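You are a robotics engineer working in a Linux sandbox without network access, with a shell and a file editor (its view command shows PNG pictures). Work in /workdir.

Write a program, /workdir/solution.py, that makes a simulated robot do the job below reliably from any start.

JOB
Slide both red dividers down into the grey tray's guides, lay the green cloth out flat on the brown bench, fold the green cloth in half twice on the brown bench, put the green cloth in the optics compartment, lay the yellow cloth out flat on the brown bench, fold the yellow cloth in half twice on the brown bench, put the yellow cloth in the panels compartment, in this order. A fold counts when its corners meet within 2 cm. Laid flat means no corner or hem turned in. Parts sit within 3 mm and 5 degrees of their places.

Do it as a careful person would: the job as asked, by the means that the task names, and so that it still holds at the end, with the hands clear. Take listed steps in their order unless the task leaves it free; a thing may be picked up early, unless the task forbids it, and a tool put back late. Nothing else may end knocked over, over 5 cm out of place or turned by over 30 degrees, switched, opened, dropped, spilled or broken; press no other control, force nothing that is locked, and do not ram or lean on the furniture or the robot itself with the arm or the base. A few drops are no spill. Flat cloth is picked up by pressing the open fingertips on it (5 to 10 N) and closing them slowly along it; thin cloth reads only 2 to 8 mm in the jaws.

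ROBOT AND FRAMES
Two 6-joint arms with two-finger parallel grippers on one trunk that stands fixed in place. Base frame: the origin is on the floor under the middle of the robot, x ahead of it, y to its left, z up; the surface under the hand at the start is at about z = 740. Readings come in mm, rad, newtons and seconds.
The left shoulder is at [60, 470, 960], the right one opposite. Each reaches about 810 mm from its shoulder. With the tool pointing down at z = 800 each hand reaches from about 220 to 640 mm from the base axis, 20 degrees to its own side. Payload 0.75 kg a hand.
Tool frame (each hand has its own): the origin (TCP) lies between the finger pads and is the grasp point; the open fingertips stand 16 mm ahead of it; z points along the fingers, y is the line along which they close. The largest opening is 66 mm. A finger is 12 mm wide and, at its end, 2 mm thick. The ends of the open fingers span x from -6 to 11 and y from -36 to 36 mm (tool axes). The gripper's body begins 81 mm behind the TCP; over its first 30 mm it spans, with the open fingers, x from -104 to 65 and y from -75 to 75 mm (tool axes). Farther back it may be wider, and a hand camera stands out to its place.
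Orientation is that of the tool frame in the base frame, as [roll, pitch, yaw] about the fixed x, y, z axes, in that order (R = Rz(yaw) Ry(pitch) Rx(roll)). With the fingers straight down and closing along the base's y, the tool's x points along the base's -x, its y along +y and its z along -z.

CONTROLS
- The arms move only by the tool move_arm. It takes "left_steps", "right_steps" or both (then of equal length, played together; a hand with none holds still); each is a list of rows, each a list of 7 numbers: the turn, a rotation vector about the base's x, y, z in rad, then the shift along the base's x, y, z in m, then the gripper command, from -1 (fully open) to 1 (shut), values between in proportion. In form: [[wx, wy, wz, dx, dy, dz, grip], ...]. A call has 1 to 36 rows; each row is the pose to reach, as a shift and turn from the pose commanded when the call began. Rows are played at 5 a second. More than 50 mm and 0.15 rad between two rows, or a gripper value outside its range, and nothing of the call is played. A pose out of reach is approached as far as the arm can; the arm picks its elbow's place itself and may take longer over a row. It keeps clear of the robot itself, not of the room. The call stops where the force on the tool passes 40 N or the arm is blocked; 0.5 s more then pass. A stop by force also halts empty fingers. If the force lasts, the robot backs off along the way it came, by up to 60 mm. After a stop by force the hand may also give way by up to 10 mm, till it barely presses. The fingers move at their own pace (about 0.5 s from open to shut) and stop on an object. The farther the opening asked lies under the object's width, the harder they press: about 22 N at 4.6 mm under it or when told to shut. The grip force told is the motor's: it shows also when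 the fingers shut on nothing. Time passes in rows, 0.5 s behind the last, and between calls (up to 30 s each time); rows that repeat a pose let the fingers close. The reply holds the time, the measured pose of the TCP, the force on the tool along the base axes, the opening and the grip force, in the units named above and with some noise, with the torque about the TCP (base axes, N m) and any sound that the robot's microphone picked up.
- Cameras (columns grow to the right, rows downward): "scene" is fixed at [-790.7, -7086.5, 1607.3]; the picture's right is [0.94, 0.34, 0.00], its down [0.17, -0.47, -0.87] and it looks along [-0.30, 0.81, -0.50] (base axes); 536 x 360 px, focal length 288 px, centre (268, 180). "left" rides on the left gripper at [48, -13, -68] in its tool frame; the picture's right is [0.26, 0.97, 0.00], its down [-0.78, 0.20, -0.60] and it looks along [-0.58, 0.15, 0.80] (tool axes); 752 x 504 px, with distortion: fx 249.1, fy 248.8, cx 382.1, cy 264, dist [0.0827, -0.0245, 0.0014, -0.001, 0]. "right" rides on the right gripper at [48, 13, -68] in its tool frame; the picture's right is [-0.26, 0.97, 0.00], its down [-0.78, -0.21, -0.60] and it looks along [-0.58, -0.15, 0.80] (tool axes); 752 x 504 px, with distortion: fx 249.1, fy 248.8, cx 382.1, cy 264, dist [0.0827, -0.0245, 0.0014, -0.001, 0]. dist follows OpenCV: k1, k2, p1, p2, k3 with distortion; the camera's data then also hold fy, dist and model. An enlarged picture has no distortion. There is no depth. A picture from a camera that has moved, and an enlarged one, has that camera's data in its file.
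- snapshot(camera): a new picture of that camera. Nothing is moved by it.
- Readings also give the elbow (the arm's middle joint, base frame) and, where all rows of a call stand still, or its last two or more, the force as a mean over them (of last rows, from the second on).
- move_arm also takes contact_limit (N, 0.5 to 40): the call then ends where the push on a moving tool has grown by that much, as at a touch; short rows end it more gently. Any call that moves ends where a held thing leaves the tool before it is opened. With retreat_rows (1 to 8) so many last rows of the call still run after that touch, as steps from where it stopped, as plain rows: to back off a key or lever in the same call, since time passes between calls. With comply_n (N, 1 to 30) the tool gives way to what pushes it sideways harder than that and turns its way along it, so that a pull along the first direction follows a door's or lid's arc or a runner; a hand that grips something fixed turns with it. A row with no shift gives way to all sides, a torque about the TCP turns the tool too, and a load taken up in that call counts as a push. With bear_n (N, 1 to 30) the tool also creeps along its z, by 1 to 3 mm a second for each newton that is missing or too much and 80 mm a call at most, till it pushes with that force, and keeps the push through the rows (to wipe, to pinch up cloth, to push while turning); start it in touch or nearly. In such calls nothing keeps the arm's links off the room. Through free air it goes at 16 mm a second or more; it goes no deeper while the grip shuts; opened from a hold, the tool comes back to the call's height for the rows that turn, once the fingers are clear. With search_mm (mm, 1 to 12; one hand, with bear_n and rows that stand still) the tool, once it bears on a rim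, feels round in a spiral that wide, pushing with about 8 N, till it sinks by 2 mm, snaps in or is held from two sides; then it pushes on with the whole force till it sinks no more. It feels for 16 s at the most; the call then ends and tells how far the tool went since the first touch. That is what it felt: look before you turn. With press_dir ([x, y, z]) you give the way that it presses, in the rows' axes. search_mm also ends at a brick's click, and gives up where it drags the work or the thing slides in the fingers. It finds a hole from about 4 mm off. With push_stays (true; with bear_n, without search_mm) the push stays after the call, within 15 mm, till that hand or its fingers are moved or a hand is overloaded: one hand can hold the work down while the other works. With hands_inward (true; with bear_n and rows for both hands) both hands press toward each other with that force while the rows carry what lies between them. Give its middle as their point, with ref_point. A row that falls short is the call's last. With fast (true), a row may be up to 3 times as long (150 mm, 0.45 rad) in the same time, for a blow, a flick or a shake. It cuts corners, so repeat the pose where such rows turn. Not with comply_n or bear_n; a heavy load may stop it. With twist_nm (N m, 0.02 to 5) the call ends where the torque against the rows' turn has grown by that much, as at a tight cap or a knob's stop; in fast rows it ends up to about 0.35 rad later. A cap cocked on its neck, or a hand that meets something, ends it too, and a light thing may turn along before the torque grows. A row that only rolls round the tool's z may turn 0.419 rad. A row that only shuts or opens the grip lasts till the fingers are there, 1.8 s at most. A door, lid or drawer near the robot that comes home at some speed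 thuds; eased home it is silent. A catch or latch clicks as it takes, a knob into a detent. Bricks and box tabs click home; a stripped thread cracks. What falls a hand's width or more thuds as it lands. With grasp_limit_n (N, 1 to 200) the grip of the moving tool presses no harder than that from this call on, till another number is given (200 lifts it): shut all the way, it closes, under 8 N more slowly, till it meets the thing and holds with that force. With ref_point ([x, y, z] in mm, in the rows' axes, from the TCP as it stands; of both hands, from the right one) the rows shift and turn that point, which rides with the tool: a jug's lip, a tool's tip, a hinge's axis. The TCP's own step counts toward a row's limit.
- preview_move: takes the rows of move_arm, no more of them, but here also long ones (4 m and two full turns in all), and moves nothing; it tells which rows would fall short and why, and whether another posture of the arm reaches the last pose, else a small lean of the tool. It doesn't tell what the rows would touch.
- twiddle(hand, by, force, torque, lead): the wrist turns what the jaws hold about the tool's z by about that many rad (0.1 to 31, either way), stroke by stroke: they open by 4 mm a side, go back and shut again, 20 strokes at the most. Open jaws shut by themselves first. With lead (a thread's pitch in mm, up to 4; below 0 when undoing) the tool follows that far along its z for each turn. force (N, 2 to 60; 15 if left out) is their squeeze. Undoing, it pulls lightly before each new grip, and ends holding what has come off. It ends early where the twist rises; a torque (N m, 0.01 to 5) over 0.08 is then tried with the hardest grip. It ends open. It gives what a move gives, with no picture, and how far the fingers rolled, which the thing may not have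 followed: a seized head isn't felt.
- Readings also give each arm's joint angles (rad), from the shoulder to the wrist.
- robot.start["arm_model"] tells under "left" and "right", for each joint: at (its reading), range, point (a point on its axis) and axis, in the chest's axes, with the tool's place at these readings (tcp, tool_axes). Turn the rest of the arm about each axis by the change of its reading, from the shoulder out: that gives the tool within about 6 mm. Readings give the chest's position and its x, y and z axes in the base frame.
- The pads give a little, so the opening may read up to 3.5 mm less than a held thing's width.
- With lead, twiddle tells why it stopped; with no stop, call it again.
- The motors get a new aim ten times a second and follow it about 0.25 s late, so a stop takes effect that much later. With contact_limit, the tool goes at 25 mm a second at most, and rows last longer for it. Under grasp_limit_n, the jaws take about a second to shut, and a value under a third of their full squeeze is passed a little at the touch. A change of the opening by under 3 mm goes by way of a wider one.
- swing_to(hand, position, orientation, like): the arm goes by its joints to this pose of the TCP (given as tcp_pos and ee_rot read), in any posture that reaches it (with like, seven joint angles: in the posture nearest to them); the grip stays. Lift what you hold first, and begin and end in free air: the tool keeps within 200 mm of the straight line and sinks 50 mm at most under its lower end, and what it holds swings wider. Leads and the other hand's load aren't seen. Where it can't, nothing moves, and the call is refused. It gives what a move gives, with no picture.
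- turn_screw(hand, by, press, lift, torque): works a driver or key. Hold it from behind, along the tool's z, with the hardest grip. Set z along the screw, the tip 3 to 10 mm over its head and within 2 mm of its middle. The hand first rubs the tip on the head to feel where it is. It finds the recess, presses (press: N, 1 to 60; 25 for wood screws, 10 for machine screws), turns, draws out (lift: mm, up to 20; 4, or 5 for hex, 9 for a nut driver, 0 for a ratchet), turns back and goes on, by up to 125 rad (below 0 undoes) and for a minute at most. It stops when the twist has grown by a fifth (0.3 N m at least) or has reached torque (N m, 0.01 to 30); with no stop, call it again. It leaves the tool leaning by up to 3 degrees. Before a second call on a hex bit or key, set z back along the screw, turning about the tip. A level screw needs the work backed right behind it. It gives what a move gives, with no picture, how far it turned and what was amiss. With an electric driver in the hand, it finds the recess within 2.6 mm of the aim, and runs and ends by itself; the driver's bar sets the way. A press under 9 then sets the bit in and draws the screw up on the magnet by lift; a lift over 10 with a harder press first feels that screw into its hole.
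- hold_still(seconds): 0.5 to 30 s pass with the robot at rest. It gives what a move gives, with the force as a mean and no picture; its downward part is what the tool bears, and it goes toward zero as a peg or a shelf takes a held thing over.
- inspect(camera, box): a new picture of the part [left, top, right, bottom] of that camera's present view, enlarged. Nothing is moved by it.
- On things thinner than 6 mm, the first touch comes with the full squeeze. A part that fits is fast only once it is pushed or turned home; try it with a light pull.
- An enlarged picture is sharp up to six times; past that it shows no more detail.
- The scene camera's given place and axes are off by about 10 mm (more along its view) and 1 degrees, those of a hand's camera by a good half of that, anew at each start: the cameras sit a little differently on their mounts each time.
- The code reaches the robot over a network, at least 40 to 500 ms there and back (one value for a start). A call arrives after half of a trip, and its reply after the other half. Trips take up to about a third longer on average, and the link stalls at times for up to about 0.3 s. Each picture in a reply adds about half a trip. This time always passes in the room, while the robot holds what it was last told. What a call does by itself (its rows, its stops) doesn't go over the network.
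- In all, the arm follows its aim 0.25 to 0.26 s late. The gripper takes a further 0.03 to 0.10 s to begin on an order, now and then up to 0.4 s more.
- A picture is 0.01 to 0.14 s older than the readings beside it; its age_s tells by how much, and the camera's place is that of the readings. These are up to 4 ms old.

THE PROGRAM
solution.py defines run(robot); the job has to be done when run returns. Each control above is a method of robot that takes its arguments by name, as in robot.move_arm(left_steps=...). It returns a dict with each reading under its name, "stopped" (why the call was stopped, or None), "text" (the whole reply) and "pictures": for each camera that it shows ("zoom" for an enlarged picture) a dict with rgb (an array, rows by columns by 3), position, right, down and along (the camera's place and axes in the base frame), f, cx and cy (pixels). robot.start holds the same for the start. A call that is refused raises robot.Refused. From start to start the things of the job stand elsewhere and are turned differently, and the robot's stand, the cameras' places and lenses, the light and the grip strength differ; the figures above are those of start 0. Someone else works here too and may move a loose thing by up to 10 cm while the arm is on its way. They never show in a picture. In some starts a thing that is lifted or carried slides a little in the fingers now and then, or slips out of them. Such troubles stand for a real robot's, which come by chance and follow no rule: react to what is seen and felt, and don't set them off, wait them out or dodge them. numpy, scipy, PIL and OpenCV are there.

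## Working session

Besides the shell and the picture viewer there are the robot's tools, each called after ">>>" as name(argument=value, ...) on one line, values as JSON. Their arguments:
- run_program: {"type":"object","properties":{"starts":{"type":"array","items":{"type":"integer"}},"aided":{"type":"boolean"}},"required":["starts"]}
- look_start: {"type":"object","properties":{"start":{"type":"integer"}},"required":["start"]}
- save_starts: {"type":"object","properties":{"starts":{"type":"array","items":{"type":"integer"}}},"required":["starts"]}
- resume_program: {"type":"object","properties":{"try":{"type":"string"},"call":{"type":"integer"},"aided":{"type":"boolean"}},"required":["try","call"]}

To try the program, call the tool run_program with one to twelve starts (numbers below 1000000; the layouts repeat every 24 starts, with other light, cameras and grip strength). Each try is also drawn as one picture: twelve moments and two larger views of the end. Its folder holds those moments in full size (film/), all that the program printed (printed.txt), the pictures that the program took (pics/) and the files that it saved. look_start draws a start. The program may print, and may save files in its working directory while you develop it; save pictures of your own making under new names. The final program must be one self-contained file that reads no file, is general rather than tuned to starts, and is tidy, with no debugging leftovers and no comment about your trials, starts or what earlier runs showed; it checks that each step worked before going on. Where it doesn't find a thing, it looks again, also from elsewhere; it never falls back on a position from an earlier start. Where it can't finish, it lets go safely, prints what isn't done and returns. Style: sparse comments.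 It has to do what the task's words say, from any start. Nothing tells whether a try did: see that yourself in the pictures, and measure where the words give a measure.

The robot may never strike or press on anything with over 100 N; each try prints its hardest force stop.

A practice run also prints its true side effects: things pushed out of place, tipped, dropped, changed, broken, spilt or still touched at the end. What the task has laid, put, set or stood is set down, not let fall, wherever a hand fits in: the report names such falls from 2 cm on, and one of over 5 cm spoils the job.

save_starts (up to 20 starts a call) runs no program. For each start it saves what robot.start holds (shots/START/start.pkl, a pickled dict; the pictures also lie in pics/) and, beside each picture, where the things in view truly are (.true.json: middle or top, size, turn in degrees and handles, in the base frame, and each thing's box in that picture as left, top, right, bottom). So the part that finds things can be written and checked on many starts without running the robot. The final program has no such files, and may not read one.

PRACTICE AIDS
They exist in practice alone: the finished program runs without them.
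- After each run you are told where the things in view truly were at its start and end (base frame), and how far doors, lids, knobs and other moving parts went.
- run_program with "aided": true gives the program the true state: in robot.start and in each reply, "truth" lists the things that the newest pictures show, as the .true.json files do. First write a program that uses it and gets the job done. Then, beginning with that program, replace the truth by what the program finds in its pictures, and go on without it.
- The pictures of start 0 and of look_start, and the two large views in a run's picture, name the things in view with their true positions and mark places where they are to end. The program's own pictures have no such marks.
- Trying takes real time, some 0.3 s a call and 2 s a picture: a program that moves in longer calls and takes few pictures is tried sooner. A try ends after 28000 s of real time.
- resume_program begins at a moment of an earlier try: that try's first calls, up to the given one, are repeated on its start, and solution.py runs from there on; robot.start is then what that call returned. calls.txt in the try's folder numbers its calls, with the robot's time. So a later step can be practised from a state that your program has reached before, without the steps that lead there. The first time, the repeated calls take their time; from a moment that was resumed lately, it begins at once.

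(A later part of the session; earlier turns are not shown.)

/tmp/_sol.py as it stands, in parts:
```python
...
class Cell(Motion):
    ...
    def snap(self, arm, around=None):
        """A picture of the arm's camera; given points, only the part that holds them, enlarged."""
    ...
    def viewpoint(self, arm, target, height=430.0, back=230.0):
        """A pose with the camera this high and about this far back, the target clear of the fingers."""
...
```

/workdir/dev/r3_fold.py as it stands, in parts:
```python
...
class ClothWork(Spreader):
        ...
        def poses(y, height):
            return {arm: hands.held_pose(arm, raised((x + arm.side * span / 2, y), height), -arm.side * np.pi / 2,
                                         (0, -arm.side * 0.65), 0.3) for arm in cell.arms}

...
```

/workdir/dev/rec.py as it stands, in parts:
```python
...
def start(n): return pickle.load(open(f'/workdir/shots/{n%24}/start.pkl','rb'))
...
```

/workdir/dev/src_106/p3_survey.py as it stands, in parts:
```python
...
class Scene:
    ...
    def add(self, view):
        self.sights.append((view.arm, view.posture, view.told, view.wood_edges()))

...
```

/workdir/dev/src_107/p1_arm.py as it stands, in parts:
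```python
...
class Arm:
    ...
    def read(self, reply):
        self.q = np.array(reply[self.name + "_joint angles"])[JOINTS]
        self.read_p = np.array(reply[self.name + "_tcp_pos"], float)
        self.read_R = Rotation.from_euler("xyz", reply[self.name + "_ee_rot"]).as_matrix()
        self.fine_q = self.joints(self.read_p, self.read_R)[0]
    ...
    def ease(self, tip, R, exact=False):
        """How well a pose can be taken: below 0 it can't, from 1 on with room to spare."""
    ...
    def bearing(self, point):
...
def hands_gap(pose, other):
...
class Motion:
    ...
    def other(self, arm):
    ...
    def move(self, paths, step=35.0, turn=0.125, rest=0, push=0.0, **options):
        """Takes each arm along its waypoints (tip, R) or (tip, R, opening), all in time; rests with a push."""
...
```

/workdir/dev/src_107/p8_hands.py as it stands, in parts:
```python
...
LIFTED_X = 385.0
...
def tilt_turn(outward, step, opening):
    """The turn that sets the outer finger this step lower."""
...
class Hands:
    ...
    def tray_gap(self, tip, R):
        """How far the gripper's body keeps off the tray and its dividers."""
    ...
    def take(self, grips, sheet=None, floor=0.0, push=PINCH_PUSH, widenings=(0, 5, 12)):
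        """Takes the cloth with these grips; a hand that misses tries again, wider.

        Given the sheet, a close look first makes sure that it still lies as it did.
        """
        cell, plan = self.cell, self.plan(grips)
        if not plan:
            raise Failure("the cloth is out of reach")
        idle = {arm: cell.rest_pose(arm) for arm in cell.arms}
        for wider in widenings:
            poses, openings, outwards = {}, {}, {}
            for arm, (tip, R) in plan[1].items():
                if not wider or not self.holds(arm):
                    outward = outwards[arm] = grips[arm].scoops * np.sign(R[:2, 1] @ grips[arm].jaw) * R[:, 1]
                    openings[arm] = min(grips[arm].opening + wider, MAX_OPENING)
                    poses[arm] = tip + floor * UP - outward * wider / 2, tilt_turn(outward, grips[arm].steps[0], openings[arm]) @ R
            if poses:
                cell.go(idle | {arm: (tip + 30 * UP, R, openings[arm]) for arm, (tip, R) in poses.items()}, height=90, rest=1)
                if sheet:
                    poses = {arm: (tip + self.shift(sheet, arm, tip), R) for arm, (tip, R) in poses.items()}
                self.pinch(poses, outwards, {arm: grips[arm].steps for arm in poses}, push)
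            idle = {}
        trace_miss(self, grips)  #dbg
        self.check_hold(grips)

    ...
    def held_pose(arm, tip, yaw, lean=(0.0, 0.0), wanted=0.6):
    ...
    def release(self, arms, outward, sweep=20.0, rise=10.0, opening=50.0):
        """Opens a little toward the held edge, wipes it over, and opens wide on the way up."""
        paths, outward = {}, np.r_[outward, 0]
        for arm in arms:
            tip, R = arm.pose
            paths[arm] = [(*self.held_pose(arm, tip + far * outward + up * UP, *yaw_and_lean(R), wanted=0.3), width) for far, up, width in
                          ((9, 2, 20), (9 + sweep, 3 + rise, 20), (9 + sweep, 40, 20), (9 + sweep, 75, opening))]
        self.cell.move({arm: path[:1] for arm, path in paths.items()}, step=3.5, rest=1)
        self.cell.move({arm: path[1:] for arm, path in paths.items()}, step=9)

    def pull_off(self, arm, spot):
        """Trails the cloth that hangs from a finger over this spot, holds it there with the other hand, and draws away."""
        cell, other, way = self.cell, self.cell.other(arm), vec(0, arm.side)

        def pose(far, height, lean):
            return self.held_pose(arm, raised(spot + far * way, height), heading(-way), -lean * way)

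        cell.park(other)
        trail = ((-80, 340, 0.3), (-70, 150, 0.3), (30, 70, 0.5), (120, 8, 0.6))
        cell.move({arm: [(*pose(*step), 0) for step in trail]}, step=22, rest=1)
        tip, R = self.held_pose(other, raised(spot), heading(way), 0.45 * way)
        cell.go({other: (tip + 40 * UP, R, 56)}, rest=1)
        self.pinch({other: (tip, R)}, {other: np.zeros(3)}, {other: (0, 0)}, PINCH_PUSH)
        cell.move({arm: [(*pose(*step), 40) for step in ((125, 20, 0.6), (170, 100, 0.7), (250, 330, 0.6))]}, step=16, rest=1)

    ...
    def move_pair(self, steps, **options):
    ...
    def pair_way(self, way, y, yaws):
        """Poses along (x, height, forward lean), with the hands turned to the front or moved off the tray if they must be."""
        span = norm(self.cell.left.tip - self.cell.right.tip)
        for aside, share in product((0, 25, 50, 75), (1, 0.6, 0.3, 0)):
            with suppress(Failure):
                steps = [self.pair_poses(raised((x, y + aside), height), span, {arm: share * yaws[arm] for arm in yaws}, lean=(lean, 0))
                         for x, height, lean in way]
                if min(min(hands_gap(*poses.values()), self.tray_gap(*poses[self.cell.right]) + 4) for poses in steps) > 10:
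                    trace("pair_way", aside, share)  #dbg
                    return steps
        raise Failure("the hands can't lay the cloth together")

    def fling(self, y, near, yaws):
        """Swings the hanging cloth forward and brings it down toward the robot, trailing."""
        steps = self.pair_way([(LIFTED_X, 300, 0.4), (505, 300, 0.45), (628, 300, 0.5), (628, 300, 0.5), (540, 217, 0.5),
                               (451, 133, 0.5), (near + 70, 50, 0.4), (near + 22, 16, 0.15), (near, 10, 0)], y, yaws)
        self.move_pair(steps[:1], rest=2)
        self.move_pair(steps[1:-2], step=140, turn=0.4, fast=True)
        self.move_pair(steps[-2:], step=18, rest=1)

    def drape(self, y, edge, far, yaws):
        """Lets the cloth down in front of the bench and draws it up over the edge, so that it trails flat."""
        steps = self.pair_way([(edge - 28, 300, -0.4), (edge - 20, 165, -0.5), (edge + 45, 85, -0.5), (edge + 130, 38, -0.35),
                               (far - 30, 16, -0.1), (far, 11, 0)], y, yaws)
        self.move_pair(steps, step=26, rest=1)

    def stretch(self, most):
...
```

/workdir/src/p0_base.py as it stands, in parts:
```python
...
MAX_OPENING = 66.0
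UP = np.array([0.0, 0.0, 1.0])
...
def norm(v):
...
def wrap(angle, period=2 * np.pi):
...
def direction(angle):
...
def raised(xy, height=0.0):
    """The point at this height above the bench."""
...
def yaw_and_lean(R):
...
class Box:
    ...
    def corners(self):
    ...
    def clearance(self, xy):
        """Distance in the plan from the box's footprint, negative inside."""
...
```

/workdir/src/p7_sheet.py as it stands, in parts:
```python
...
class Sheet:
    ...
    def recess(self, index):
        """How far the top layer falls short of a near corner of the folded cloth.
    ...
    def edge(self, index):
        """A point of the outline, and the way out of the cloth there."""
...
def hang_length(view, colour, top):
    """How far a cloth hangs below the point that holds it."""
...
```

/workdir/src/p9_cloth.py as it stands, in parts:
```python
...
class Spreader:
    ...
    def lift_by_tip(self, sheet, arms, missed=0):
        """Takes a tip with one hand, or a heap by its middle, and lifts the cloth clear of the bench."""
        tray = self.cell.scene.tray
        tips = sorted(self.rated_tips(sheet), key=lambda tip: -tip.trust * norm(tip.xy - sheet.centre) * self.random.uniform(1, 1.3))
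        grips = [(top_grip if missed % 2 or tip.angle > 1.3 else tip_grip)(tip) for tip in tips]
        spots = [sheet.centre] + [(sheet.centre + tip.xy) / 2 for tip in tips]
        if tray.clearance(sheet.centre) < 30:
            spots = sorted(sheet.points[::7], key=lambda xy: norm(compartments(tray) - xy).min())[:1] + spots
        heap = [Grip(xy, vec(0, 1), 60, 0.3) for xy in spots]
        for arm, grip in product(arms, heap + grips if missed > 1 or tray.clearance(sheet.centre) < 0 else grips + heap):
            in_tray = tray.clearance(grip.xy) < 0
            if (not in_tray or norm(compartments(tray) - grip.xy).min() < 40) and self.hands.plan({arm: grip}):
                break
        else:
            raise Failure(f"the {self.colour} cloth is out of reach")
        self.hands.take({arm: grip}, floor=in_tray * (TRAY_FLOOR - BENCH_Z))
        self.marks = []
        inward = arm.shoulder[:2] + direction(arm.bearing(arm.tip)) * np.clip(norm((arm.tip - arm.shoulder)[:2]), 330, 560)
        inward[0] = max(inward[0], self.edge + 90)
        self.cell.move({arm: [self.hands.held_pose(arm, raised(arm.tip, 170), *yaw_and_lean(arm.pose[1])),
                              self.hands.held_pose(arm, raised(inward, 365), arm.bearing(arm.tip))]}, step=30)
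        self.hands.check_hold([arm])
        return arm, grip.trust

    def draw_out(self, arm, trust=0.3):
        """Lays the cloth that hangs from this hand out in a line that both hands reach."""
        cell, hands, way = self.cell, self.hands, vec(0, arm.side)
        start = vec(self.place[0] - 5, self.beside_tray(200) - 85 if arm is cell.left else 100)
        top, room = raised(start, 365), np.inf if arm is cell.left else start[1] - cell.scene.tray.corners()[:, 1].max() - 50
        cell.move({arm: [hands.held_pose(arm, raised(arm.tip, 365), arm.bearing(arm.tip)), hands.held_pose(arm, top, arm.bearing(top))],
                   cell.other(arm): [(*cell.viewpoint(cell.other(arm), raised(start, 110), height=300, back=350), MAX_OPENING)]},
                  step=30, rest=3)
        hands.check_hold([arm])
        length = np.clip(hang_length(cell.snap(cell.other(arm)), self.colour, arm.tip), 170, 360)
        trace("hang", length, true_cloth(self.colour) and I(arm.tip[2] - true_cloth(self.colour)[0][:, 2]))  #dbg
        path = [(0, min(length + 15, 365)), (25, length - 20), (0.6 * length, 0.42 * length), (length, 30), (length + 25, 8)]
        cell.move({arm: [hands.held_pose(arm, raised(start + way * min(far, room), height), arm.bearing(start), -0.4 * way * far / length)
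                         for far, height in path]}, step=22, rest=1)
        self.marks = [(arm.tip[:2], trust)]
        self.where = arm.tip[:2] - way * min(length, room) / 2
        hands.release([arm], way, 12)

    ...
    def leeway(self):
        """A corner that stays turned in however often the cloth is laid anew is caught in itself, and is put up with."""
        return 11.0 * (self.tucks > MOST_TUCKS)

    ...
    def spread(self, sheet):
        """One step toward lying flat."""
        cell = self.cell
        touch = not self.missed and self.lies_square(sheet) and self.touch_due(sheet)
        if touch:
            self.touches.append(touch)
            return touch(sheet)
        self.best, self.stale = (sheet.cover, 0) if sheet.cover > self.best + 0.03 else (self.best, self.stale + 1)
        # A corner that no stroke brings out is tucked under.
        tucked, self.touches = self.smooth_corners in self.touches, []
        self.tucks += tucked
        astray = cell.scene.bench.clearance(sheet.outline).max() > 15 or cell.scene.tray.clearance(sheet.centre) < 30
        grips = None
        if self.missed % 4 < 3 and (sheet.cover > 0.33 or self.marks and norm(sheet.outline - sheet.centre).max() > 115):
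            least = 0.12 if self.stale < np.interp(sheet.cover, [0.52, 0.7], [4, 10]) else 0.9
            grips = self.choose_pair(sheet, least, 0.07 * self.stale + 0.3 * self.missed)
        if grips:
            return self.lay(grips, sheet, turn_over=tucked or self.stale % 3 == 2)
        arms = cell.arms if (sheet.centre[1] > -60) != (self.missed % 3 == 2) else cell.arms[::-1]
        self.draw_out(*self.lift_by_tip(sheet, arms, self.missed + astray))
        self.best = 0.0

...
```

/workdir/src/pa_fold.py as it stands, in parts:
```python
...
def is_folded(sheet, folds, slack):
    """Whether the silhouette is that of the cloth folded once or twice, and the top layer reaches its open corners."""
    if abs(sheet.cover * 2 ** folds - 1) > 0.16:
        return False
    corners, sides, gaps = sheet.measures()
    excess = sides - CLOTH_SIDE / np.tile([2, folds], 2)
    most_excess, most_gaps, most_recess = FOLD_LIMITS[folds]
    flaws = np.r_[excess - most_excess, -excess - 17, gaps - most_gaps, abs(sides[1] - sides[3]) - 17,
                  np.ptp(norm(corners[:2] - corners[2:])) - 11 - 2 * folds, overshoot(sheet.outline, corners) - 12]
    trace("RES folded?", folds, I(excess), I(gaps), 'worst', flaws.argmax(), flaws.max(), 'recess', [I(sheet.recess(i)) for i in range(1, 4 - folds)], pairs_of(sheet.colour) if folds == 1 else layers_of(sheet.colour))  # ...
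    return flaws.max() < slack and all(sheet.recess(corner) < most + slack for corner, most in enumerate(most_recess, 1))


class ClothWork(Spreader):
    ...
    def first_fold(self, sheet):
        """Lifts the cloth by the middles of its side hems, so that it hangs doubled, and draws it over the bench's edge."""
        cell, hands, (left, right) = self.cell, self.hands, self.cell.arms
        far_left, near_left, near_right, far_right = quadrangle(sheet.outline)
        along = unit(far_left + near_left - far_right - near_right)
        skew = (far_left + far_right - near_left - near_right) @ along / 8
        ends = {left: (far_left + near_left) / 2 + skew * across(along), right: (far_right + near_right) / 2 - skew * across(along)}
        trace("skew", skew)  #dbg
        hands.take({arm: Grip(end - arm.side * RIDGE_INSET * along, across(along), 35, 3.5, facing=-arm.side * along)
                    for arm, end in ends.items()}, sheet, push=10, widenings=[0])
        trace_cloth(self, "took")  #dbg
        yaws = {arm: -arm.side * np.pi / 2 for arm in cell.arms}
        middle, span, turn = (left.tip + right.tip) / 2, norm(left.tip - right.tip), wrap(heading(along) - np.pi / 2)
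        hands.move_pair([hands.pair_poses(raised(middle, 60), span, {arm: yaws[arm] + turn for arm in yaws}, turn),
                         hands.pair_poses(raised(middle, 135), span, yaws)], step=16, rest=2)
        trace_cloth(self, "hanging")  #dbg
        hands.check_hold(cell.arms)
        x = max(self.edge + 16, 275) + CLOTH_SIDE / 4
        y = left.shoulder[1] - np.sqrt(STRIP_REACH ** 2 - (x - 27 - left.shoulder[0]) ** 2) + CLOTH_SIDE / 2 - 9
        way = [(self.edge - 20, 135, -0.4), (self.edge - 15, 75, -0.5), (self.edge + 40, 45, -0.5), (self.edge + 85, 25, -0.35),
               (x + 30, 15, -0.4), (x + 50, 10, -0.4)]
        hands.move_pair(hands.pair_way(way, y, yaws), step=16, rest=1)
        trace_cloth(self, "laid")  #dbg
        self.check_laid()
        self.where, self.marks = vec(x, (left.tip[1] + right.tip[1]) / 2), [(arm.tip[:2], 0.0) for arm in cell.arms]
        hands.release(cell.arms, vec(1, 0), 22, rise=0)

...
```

```bash
cd /workdir; python - <<'E'
def sub(f,a,b):
    s=open(f).read(); assert s.count(a)==1,(f,a,s.count(a)); open(f,'w').write(s.replace(a,b))
sub('src/p8_hands.py','Trails the cloth that hangs from a finger over this spot, holds it there with the other hand, and draws away.','Trails the cloth that hangs from a finger over this spot, pins it with the other hand, and draws away.')
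sub('src/p8_hands.py','Poses along (x, height, forward lean), with the hands turned to the front or moved off the tray if they must be.','Poses along (x, height, forward lean), the hands turned to the front or moved off the tray if need be.')
sub('src/p9_cloth.py','A corner that stays turned in however often the cloth is laid anew is caught in itself, and is put up with.','A corner that stays turned in however often the cloth is laid is caught in itself, and is put up with.')
sub('src/pa_fold.py',"Lifts the cloth by the middles of its side hems, so that it hangs doubled, and draws it over the bench's edge.","Lifts the cloth by its side hems' middles, so that it hangs doubled, and draws it over the bench's edge.")
sub('src/p8_hands.py','''                cost = grip.strictness * abs(wrap(yaw - facing, np.pi)) + 1.5 * abs(abs(lean) - 0.3 * (not grip.scoops)) \\
                    + 0.15 * abs(wrap(yaw - arm.bearing(tip)))''','''                cost = grip.strictness * abs(wrap(yaw - facing, np.pi)) \\
                    + 1.5 * abs(abs(lean) - 0.3 * (not grip.scoops)) + 0.15 * abs(wrap(yaw - arm.bearing(tip)))''')
sub('src/p8_hands.py','''                if cost < 3.6 and direction(yaw) @ grip.facing >= 0 and min(arm.ease(tip, R), arm.ease(tip + 30 * UP, R)) > 0.25 \\
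''','''                if cost < 3.6 and direction(yaw) @ grip.facing >= 0 \\
                        and min(arm.ease(tip, R), arm.ease(tip + 30 * UP, R)) > 0.25 \\
''')
sub('src/p8_hands.py','''                    poses[arm] = tip + floor * UP - outward * wider / 2, tilt_turn(outward, grips[arm].steps[0], openings[arm]) @ R
''','''                    poses[arm] = (tip + floor * UP - outward * wider / 2,
                                  tilt_turn(outward, grips[arm].steps[0], openings[arm]) @ R)
''')
sub('src/p8_hands.py','''            paths[arm] = [(*self.held_pose(arm, tip + far * outward + up * UP, *yaw_and_lean(R), wanted=0.3), width) for far, up, width in
                          ((9, 2, 20), (9 + sweep, 3 + rise, 20), (9 + sweep, 40, 20), (9 + sweep, 75, opening))]
''','''            paths[arm] = [(*self.held_pose(arm, tip + far * outward + up * UP, *yaw_and_lean(R), wanted=0.3), width)
                          for far, up, width in way]
''')
sub('src/p8_hands.py','''        paths, outward = {}, np.r_[outward, 0]
''','''        paths, outward = {}, np.r_[outward, 0]
        way = (9, 2, 20), (9 + sweep, 3 + rise, 20), (9 + sweep, 40, 20), (9 + sweep, 75, opening)
''')
sub('src/p8_hands.py','''        steps = self.pair_way([(LIFTED_X, 300, 0.4), (505, 300, 0.45), (628, 300, 0.5), (628, 300, 0.5), (540, 217, 0.5),
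                               (451, 133, 0.5), (near + 70, 50, 0.4), (near + 22, 16, 0.15), (near, 10, 0)], y, yaws)
''','''        way = [(LIFTED_X, 300, 0.4), (505, 300, 0.45), (628, 300, 0.5), (628, 300, 0.5), (540, 217, 0.5),
               (451, 133, 0.5), (near + 70, 50, 0.4), (near + 22, 16, 0.15), (near, 10, 0)]
        steps = self.pair_way(way, y, yaws)
''')
sub('src/p8_hands.py','''        steps = self.pair_way([(edge - 28, 300, -0.4), (edge - 20, 165, -0.5), (edge + 45, 85, -0.5), (edge + 130, 38, -0.35),
                               (far - 30, 16, -0.1), (far, 11, 0)], y, yaws)
        self.move_pair(steps, step=26, rest=1)
''','''        way = [(edge - 28, 300, -0.4), (edge - 20, 165, -0.5), (edge + 45, 85, -0.5), (edge + 130, 38, -0.35),
               (far - 30, 16, -0.1), (far, 11, 0)]
        self.move_pair(self.pair_way(way, y, yaws), step=26, rest=1)
''')
sub('src/pa_fold.py','''        way = [(self.edge - 20, 135, -0.4), (self.edge - 15, 75, -0.5), (self.edge + 40, 45, -0.5), (self.edge + 85, 25, -0.35),
               (x + 30, 15, -0.4), (x + 50, 10, -0.4)]
''','''        way = [(self.edge - 20, 135, -0.4), (self.edge - 15, 75, -0.5), (self.edge + 40, 45, -0.5),
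               (self.edge + 85, 25, -0.35), (x + 30, 15, -0.4), (x + 50, 10, -0.4)]
''')
sub('src/p9_cloth.py','''        top, room = raised(start, 365), np.inf if arm is cell.left else start[1] - cell.scene.tray.corners()[:, 1].max() - 50
        cell.move({arm: [hands.held_pose(arm, raised(arm.tip, 365), arm.bearing(arm.tip)), hands.held_pose(arm, top, arm.bearing(top))],
                   cell.other(arm): [(*cell.viewpoint(cell.other(arm), raised(start, 110), height=300, back=350), MAX_OPENING)]},
                  step=30, rest=3)
''','''        room = np.inf if arm is cell.left else start[1] - cell.scene.tray.corners()[:, 1].max() - 50
        watcher = cell.other(arm)
        cell.move({arm: [hands.held_pose(arm, raised(xy, 365), arm.bearing(xy)) for xy in (arm.tip, start)],
                   watcher: [(*cell.viewpoint(watcher, raised(start, 110), height=300, back=350), MAX_OPENING)]},
                  step=30, rest=3)
''')
sub('src/p9_cloth.py',"hang_length(cell.snap(cell.other(arm)), ","hang_length(cell.snap(watcher), ")
sub('src/p9_cloth.py','''        if self.missed % 4 < 3 and (sheet.cover > 0.33 or self.marks and norm(sheet.outline - sheet.centre).max() > 115):
''','''        drawn_out = self.marks and norm(sheet.outline - sheet.centre).max() > 115
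        if self.missed % 4 < 3 and (sheet.cover > 0.33 or drawn_out):
''')
sub('src/p9_cloth.py','''        inward = arm.shoulder[:2] + direction(arm.bearing(arm.tip)) * np.clip(norm((arm.tip - arm.shoulder)[:2]), 330, 560)
''','''        reach = np.clip(norm((arm.tip - arm.shoulder)[:2]), 330, 560)
        inward = arm.shoulder[:2] + reach * direction(arm.bearing(arm.tip))
''')
sub('src/p9_cloth.py','''        for arm, grip in product(arms, heap + grips if missed > 1 or tray.clearance(sheet.centre) < 0 else grips + heap):
''','''        heap_first = missed > 1 or tray.clearance(sheet.centre) < 0
        for arm, grip in product(arms, heap + grips if heap_first else grips + heap):
''')
sub('src/p8_hands.py','''                if min(min(hands_gap(*poses.values()), self.tray_gap(*poses[self.cell.right]) + 4) for poses in steps) > 10:
''','''                if all(hands_gap(*poses.values()) > 10 and self.tray_gap(*poses[self.cell.right]) > 6 for poses in steps):
''')
sub('src/pa_fold.py',"    return flaws.max() < slack and all(sheet.recess(corner) < most + slack for corner, most in enumerate(most_recess, 1))","    return flaws.max() < slack and all(sheet.recess(i) < most + slack for i, most in enumerate(most_recess, 1))")
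E
grep -n "def bearing" -A3 src/p1_arm.py; grep -n "def raised" -A4 src/p0_base.py
cat > dev/wrap.py <<'E'
import ast,glob,io,tokenize
W=120
for f in sorted(glob.glob('/workdir/src/*.py')):
    s=s0=open(f).read(); skip=set()
    while True:
        L=s.splitlines(); n=next((i for i,l in enumerate(L) if len(l)>W and '#dbg' not in l and l not in skip),None)
        if n is None: break
        st=[]; C=[]; prev=None
        for t in tokenize.generate_tokens(io.StringIO(s).readline):
            if t.start[0]==n+1 and st and prev and prev.end[0]==n+1 and prev.end[1]<=W and t.type!=tokenize.NL and t.type!=tokenize.NEWLINE:
                k={'for':0,'if':0.6,'and':0.7,'or':0.7,'else':1}.get(t.string, 0.8 if prev.string==',' else 1.6 if t.string in '+-' and L[n][t.end[1]:t.end[1]+1]==' ' else None)
                if k is not None and st[-1]+len(L[n])-t.start[1]<=W and t.string not in ')]}': C.append((len(st)*1.2+k+abs(t.start[1]-95)/120,t.start[1],st[-1]))
            if t.type==tokenize.OP and t.string in '([{': st.append(t.end[1])
            if t.type==tokenize.OP and t.string in ')]}': st.pop()
            prev=t
            if t.start[0]>n+1: break
        if not C: print('SKIP',f,n+1,L[n]); skip.add(L[n]); continue
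        _,c,ind=min(C); L[n:n+1]=[L[n][:c].rstrip(),' '*ind+L[n][c:]]; s='\n'.join(L)+'\n'
    assert ast.dump(ast.parse(s))==ast.dump(ast.parse(s0)); open(f,'w').write(s)
E
cp -r src /tmp/src_prewrap; python dev/wrap.py; diff -r -U1 /tmp/src_prewrap src | grep -v '^-\|^@@\|^diff\|^+++' | cut -c2- | head -190
```

```text
157:    def bearing(self, point):
158-        return heading(point[:2] - self.shoulder[:2])
159-
160-    def reaching(self, tip, yaw, max_lean=0.65, wanted=0.6, lean=(0.0, 0.0), outward=None):
58:def raised(xy, height=0.0):
59-    """The point at this height above the bench."""
60-    xy = np.asarray(xy, float)[..., :2]
61-    return np.concatenate([xy, np.full(xy.shape[:-1] + (1,), BENCH_Z + height)], -1)
62-
SKIP /workdir/src/p6_insert.py 110                 if self.cell.scene.tray.clearance(box.centre) > 0 or box.corners()[:, 2].min() > TRAY_FLOOR + GUIDE_HEIGHT + 5:
            parts = {arm: track[first:first + 36] for arm, track in tracks.items()}
            steps = {arm.name + "_steps": control_rows(aims[arm][first:first + 37],
                                                       [row[2] for row in part], options.get("fast"))
                     for arm, part in parts.items()}
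                    poses = [arm.reading_for(*pose) for pose in ways[arm]]
                    rows[arm] = [(*pose, last[arm][2] + s * (goal[2] - last[arm][2]), 0.0)
                                 for pose, s in zip(poses, share)]
                    chain = (tracks[arm][-1:] or [(arm.read_p, arm.read_R)]) + poses
    def set_opening(self, openings, rows=1, **options):
        return self.play({arm: [(arm.read_p, arm.read_R, w, arm.push)
                                for w in np.linspace(arm.opening, goal, rows + 1)[1:]]
                          for arm, goal in openings.items()}, **options)
        bent = np.stack([x * k + 2 * p1 * x * y + p2 * (r + 2 * x * x), y * k + p1 * (r + 2 * y * y) + 2 * p2 * x * y],
                        -1)
        return bent * np.diag(self.K)[:2] + self.K[:2, 2]
        guess = box.moved((rot(turn) - np.eye(3)) @ (box.centre - pose[0] + 10 * pose[1][:, 2]), turn)
        fits.append((1, fit_box(guess, sights, [8, 0.3, 6, 0.01, 0.12, 0.005],
                                (0.12, 0.06, 0.03, 0.015, 0.008, 0.004))[0]))

        while boxes and len(found) < 2:
            support, share, box = max(((*explained(box, sights), box) for box in boxes),
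                                      key=lambda fit: fit[0] * fit[1] ** 2)
            trace("candidate", box.centre, box.R[2], support, share)  #dbg
        pixels, masks = view.project(raised(ring, 6)), view.masks()
        shown = [sample(mask, pixels) & view.shows(pixels)
                 for mask in (masks["green"] | masks["yellow"], masks["wood"])]
        cloth, seen = cloth + shown[0], seen + (shown[0] | shown[1])
        if len(self.loose) < len(self.empty):
            self.loose += [box for box in find_dividers(views, cell.scene.bench)
                           if cell.scene.tray.clearance(box.centre) <= 0
                           and all(norm(box.centre - other.centre) > 15 for other in fitted.values())]
                cost = abs(inset - GRIP_INSET) / 80 + max(0, 20 - room) / 8 + 2 * cloth_near(self.views, fingers)
                options += [(cost + abs(along) + 2 * abs(aside) + 8 * aside ** 2, tip, heading(way),
                             along * way + aside * across(way))
                            for along in np.arange(-4, 5) * 0.15 for aside in np.arange(-5, 6) * 0.1]
        lows = [in_world(self.held, pose).corners()[:, 2].min() for pose in poses]
        self.cell.move({arm: [(tip + UP * max(lows[-1] - low, 0), R) for (tip, R), low in zip(poses, lows)]},
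                       step=28, rest=1)

            R = slot.R @ rot(vec(-inward * roll, 0, 0))
            return Box(slot.centre + slot.R @ (edge + [along, inward * aside, GUIDE_HEIGHT - depth]) - R @ edge,
                       R, slot.half)

        pixels = view.project(raised(plan.xy, height)).astype(np.float32)
        shade = cv2.remap(np.log(view.rgb.sum(2, dtype=np.float32) + 20), pixels[..., 0],
                          pixels[..., 1], cv2.INTER_CUBIC)
        cloth = plan.lookup(view, height)(view.masks()[self.colour])
        return mask
    wide, fine = (gaussian_filter(shade * mask, width) / (gaussian_filter(np.float32(mask), width) + 1e-6)
                  for width in (4, 1.6))
    dark = (wide - fine) * mask
        lines.append(np.r_[normal - x[1] * across(normal), x[0]])
    return np.array([centre + np.linalg.solve([a[:2], b[:2]], [a[2], b[2]])
                     for a, b in zip(lines, lines[1:] + lines[:1])])

            if poses:
                cell.go(idle | {arm: (tip + 30 * UP, R, openings[arm]) for arm, (tip, R) in poses.items()},
                        height=90, rest=1)
                if sheet:
            for share in np.minimum(np.arange(1, rows + 3) / rows, 1):
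                R = tilt_turn(outwards[arm], np.interp(share, [0, 1], steps[arm]),
                              max((1 - share) * arm.opening, 12)) @ level
                tracks[arm].append((arm.read_p + share * slides[arm] + (arm.read_R - R) @ TIP,
                                    R, (1 - share) * arm.opening, push))
        cell.play(tracks)
        self.pinch({other: (tip, R)}, {other: np.zeros(3)}, {other: (0, 0)}, PINCH_PUSH)
        cell.move({arm: [(*pose(*step), 40) for step in ((125, 20, 0.6), (170, 100, 0.7), (250, 330, 0.6))]},
                  step=16, rest=1)

        cell.move({arm: [(tip + 14 * UP, R)] for arm, (tip, R) in poses.items()}, step=14, rest=1)
        cell.move({arm: [(tip + (3 + 5 * norm(R[:2, 2])) * UP, R)] for arm, (tip, R) in poses.items()},
                  step=5, rest=2, push=SMOOTH_PUSH)

        openings = np.minimum(np.arange(5, reach + 12, 5), reach)
        cell.play({arm: [(arm.read_p + (ways[arm] / 2 + 0.03 * UP) * w, arm.read_R, w, SMOOTH_PUSH) for w in openings]
                   for arm in poses})
        cell.move({arm: [(arm.tip + 40 * UP, R)] for arm, (tip, R) in poses.items()}, step=12)
                steps = [self.pair_poses(start + (middle - start) * vec(share, share, high), span,
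                                         {arm: now[arm] + share * (yaws[arm] - now[arm]) for arm in arms},
                                         turn * (1 - share))
                         for share, high in ((0.15, 0.6), (0.45, 0.9), (0.75, 1), (1, 1))]
            with suppress(Failure):
                steps = [self.pair_poses(raised((x, y + aside), height), span,
                                         {arm: share * yaws[arm] for arm in yaws}, lean=(lean, 0))
                         for x, height, lean in way]
                if all(hands_gap(*poses.values()) > 10 and self.tray_gap(*poses[self.cell.right]) > 6
                       for poses in steps):
                    trace("pair_way", aside, share)  #dbg
        scene = self.cell.scene
        self.where = Sheet(views, self.colour, scene.tray, scene.bench.centre, reach=(400, 650),
                           cell=4, height=10).centre

        tray = self.cell.scene.tray
        tips = sorted(self.rated_tips(sheet),
                      key=lambda tip: -tip.trust * norm(tip.xy - sheet.centre) * self.random.uniform(1, 1.3))
        grips = [(top_grip if missed % 2 or tip.angle > 1.3 else tip_grip)(tip) for tip in tips]
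        trace("hang", length, true_cloth(self.colour) and I(arm.tip[2] - true_cloth(self.colour)[0][:, 2]))  #dbg
        path = [(0, min(length + 15, 365)), (25, length - 20), (0.6 * length, 0.42 * length),
                (length, 30), (length + 25, 8)]
        cell.move({arm: [hands.held_pose(arm, raised(start + way * min(far, room), height),
                                         arm.bearing(start), -0.4 * way * far / length)
                         for far, height in path]}, step=22, rest=1)
        grid = grid[np.abs(norm(grid - arm.shoulder[:2]) - 490) < 130]
        room = np.min([zone.clearance(grid)
                       for zone in zones] + [norm(grid - other_cloth) - 90, -cell.scene.bench.clearance(grid)], 0)
        goal = grid[np.argmax(np.minimum(room, 150) - 0.05 * norm(grid - self.place))]
        for pair in ((0, 3), (1, 2)):
            self.hands.smooth({arm: (corners[i], unit(corners[i] - sheet.centre))
                               for arm, i in zip(self.cell.arms, pair)
                               if gaps[i] > 6.5}, min(2.2 * gaps[list(pair)].max() + 16, 62))
                cell.move({arm: [hands.held_pose(arm, tip, *yaw_and_lean(arm.pose[1])) for tip in
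                                 (arm.tip + shift,
                                  raised(arm.tip + shift, 14 + 40 * (cell.scene.tray.clearance(arm.tip) < 25)))]
                           for arm in holding}, step=22)
        skew = (far_left + far_right - near_left - near_right) @ along / 8
        ends = {left: (far_left + near_left) / 2 + skew * across(along),
                right: (far_right + near_right) / 2 - skew * across(along)}
        trace("skew", skew)  #dbg
                         for far, height in ((10, 50), (draw, 70), (draw, 115))],
                   watcher: [cell.viewpoint(watcher, raised(other_end + shift), height=330, back=330)]},
                  step=12, rest=1)
        trace_cloth(self, "drawn")  #dbg
        yaw += wrap(heading(way) - heading(-outward))
        path = [hands.held_pose(arm, raised(goal - far * way, height), yaw, -lean * way, 0.3)
                for far, height, lean in END_WAY]
        cell.move({arm: path}, step=14, rest=1)
            (250, 55, 0), (170, 60, 0), (75, 55, 0), (35, 32, 0.15), (0, 15, 0.25))]
        cell.move({arm: [hands.held_pose(arm, raised(xy, height), yaw, lean * way) for xy, height, lean in path]},
                  step=10, rest=1)
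        trace_cloth(self, "laid")  #dbg
    left, top, width, height = cv2.boundingRect((ink > 0.5 * ink.max()).astype(np.uint8))
    line = cv2.resize(ink[top:top + height, left:left + width].astype(np.float32), (96, 20),
                      interpolation=cv2.INTER_AREA)
    line = cv2.GaussianBlur(line, (0, 0), 1.2)
    seen = lettering((paper - floor) * labels[0])
    printed = [lettering(cv2.putText(np.zeros((100, 400), np.uint8), word, (10, 70),
                                     cv2.FONT_HERSHEY_SIMPLEX, 2, 255, 8))
               for word in words]
```

```bash
cd /workdir && ls src dev | head -100 && wc -l src/*.py && cat dev/build.py
```

```text
dev:
__pycache__
bodygap.py
build.py
cl.sh
crop.py
dbg.py
ex0.py
f2.sh
folds.pkl
grips.py
grips2.py
laystat.py
lib0.py
mont.py
old_f2.py
old_p8.py
old_p9.py
picof.py
pluck.py
poses.pkl
queue.txt
r3_fold.py
rec.py
res.sh
results.txt
seg.sh
sheets.py
show.sh
sol.py
src_064
src_090
src_097
src_098
src_099
src_106
src_107
sum.sh
t1.py
t10.py
t11.py
t12.py
t13.py
t14.py
t15.py
t16.py
t17.py
t18.py
t19.py
t2.py
t20.py
t21.py
t22.py
t23.py
t24.py
t25.py
t26.py
t27.py
t28.py
t29.py
t3.py
t4.py
t40.py
t41.py
t42.py
t43.py
t44.py
t45.py
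t46.py
t47.py
t5.py
t6.py
t7.py
t8.py
t9.py
vis0.py
wrap.py
x1.py
x10.py
x11.py
x12.py
x13.py
x14.py
x15.py
x16.py
x17.py
x18.py
x19.py
x2.py
x20.py
x21.py
x22.py
x23.py
x24.py
x25.py
x26.py
x27.py
x28.py
x29.py
x3.py
   145 src/p0_base.py
   315 src/p1_arm.py
   238 src/p2_view.py
   137 src/p3_survey.py
   146 src/p4_cell.py
   142 src/p5_dividers.py
   294 src/p6_insert.py
   157 src/p7_sheet.py
   305 src/p8_hands.py
   295 src/p9_cloth.py
   166 src/pa_fold.py
    61 src/pb_run.py
  2401 total
import sys,glob,re
def build(final=False,extra=None,upto=None):
    parts=sorted(glob.glob('/workdir/src/p*.py'))
    txt=[open(p).read().rstrip()+'\n' for p in parts]
    if final:
        s='\n\n'.join(txt)
        return ''.join(l for l in s.splitlines(True) if not l.rstrip().endswith('#dbg'))
    s='\n\n'.join(txt)+'\n\n'+open('/workdir/dev/dbg.py').read()
    for e in extra or []: s+='\n\n'+open(e).read()
    if extra: s+='\n\n_run=run\ndef run(robot):\n    import traceback\n    try: _run(robot)\n    except Exception as e: trace("CRASH",traceback.format_exc()); print("CRASH",repr(e)[:100])\n'
    return s
if __name__=='__main__':
    a=sys.argv[1:]
    s=build('--final' in a,[x for x in a if not x.startswith('--')])
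    compile(s,'solution.py','exec'); open('/workdir/solution.py','w').write(s); print('built',len(s.splitlines()),'lines')
```

```bash
cd /workdir && awk 'length>120 {print FILENAME":"FNR": "length}' src/*.py; grep -n "np.stack(\[" -A2 src/p2_view.py | head -20; sed -n 104,114p src/p6_insert.py; grep -n "shade = cv2.remap" -B2 -A3 src/p7*.py; grep -n "room = np.min" -B2 -A4 src/p9*.py; grep -n "hands.smooth({" -A3 src/p9*.py | head -60
```

```text
src/p3_survey.py:89: 167
src/p3_survey.py:137: 178
src/p6_insert.py:68: 162
src/p6_insert.py:110: 127
src/p6_insert.py:215: 159
src/p8_hands.py:145: 170
src/p9_cloth.py:106: 140
src/pa_fold.py:23: 223
src/pa_fold.py:164: 133
157:        bent = np.stack([x * k + 2 * p1 * x * y + p2 * (r + 2 * x * x), y * k + p1 * (r + 2 * y * y) + 2 * p2 * x * y],
158-                        -1)
159-        return bent * np.diag(self.K)[:2] + self.K[:2, 2]
        raise Failure("the dividers aren't both in their guides")

    def recover(self):
        for arm in self.cell.arms:
            if self.held and arm.opening == 0 and arm.width > 7:
                box = in_world(self.held, arm.pose)
                if self.cell.scene.tray.clearance(box.centre) > 0 or box.corners()[:, 2].min() > TRAY_FLOOR + GUIDE_HEIGHT + 5:
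                    self.cell.move({arm: [(raised(arm.tip, CARRY_HEIGHT + 25), arm.pose[1])]}, step=12)
                    with suppress(Failure):
                        self.set_aside(arm)
        self.held = None
63-        plan = Plan(corners[index] - 45 * outward, 60, 0.6)
64-        pixels = view.project(raised(plan.xy, height)).astype(np.float32)
65:        shade = cv2.remap(np.log(view.rgb.sum(2, dtype=np.float32) + 20), pixels[..., 0],
66-                          pixels[..., 1], cv2.INTER_CUBIC)
67-        cloth = plan.lookup(view, height)(view.masks()[self.colour])
68-        blocked = np.float32(~cloth | dark_lines(shade, shrunk(cloth, 3)))
200-        grid = Plan(cell.scene.bench.centre, (350, 600), 15).xy.reshape(-1, 2)
201-        grid = grid[np.abs(norm(grid - arm.shoulder[:2]) - 490) < 130]
202:        room = np.min([zone.clearance(grid)
203-                       for zone in zones] + [norm(grid - other_cloth) - 90, -cell.scene.bench.clearance(grid)], 0)
204-        goal = grid[np.argmax(np.minimum(room, 150) - 0.05 * norm(grid - self.place))]
205-        for attempt in range(5):
206-            with suppress(Failure):
243:            self.hands.smooth({arm: (corners[i], unit(corners[i] - sheet.centre))
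244-                               for arm, i in zip(self.cell.arms, pair)
245-                               if gaps[i] > 6.5}, min(2.2 * gaps[list(pair)].max() + 16, 62))
246-
```

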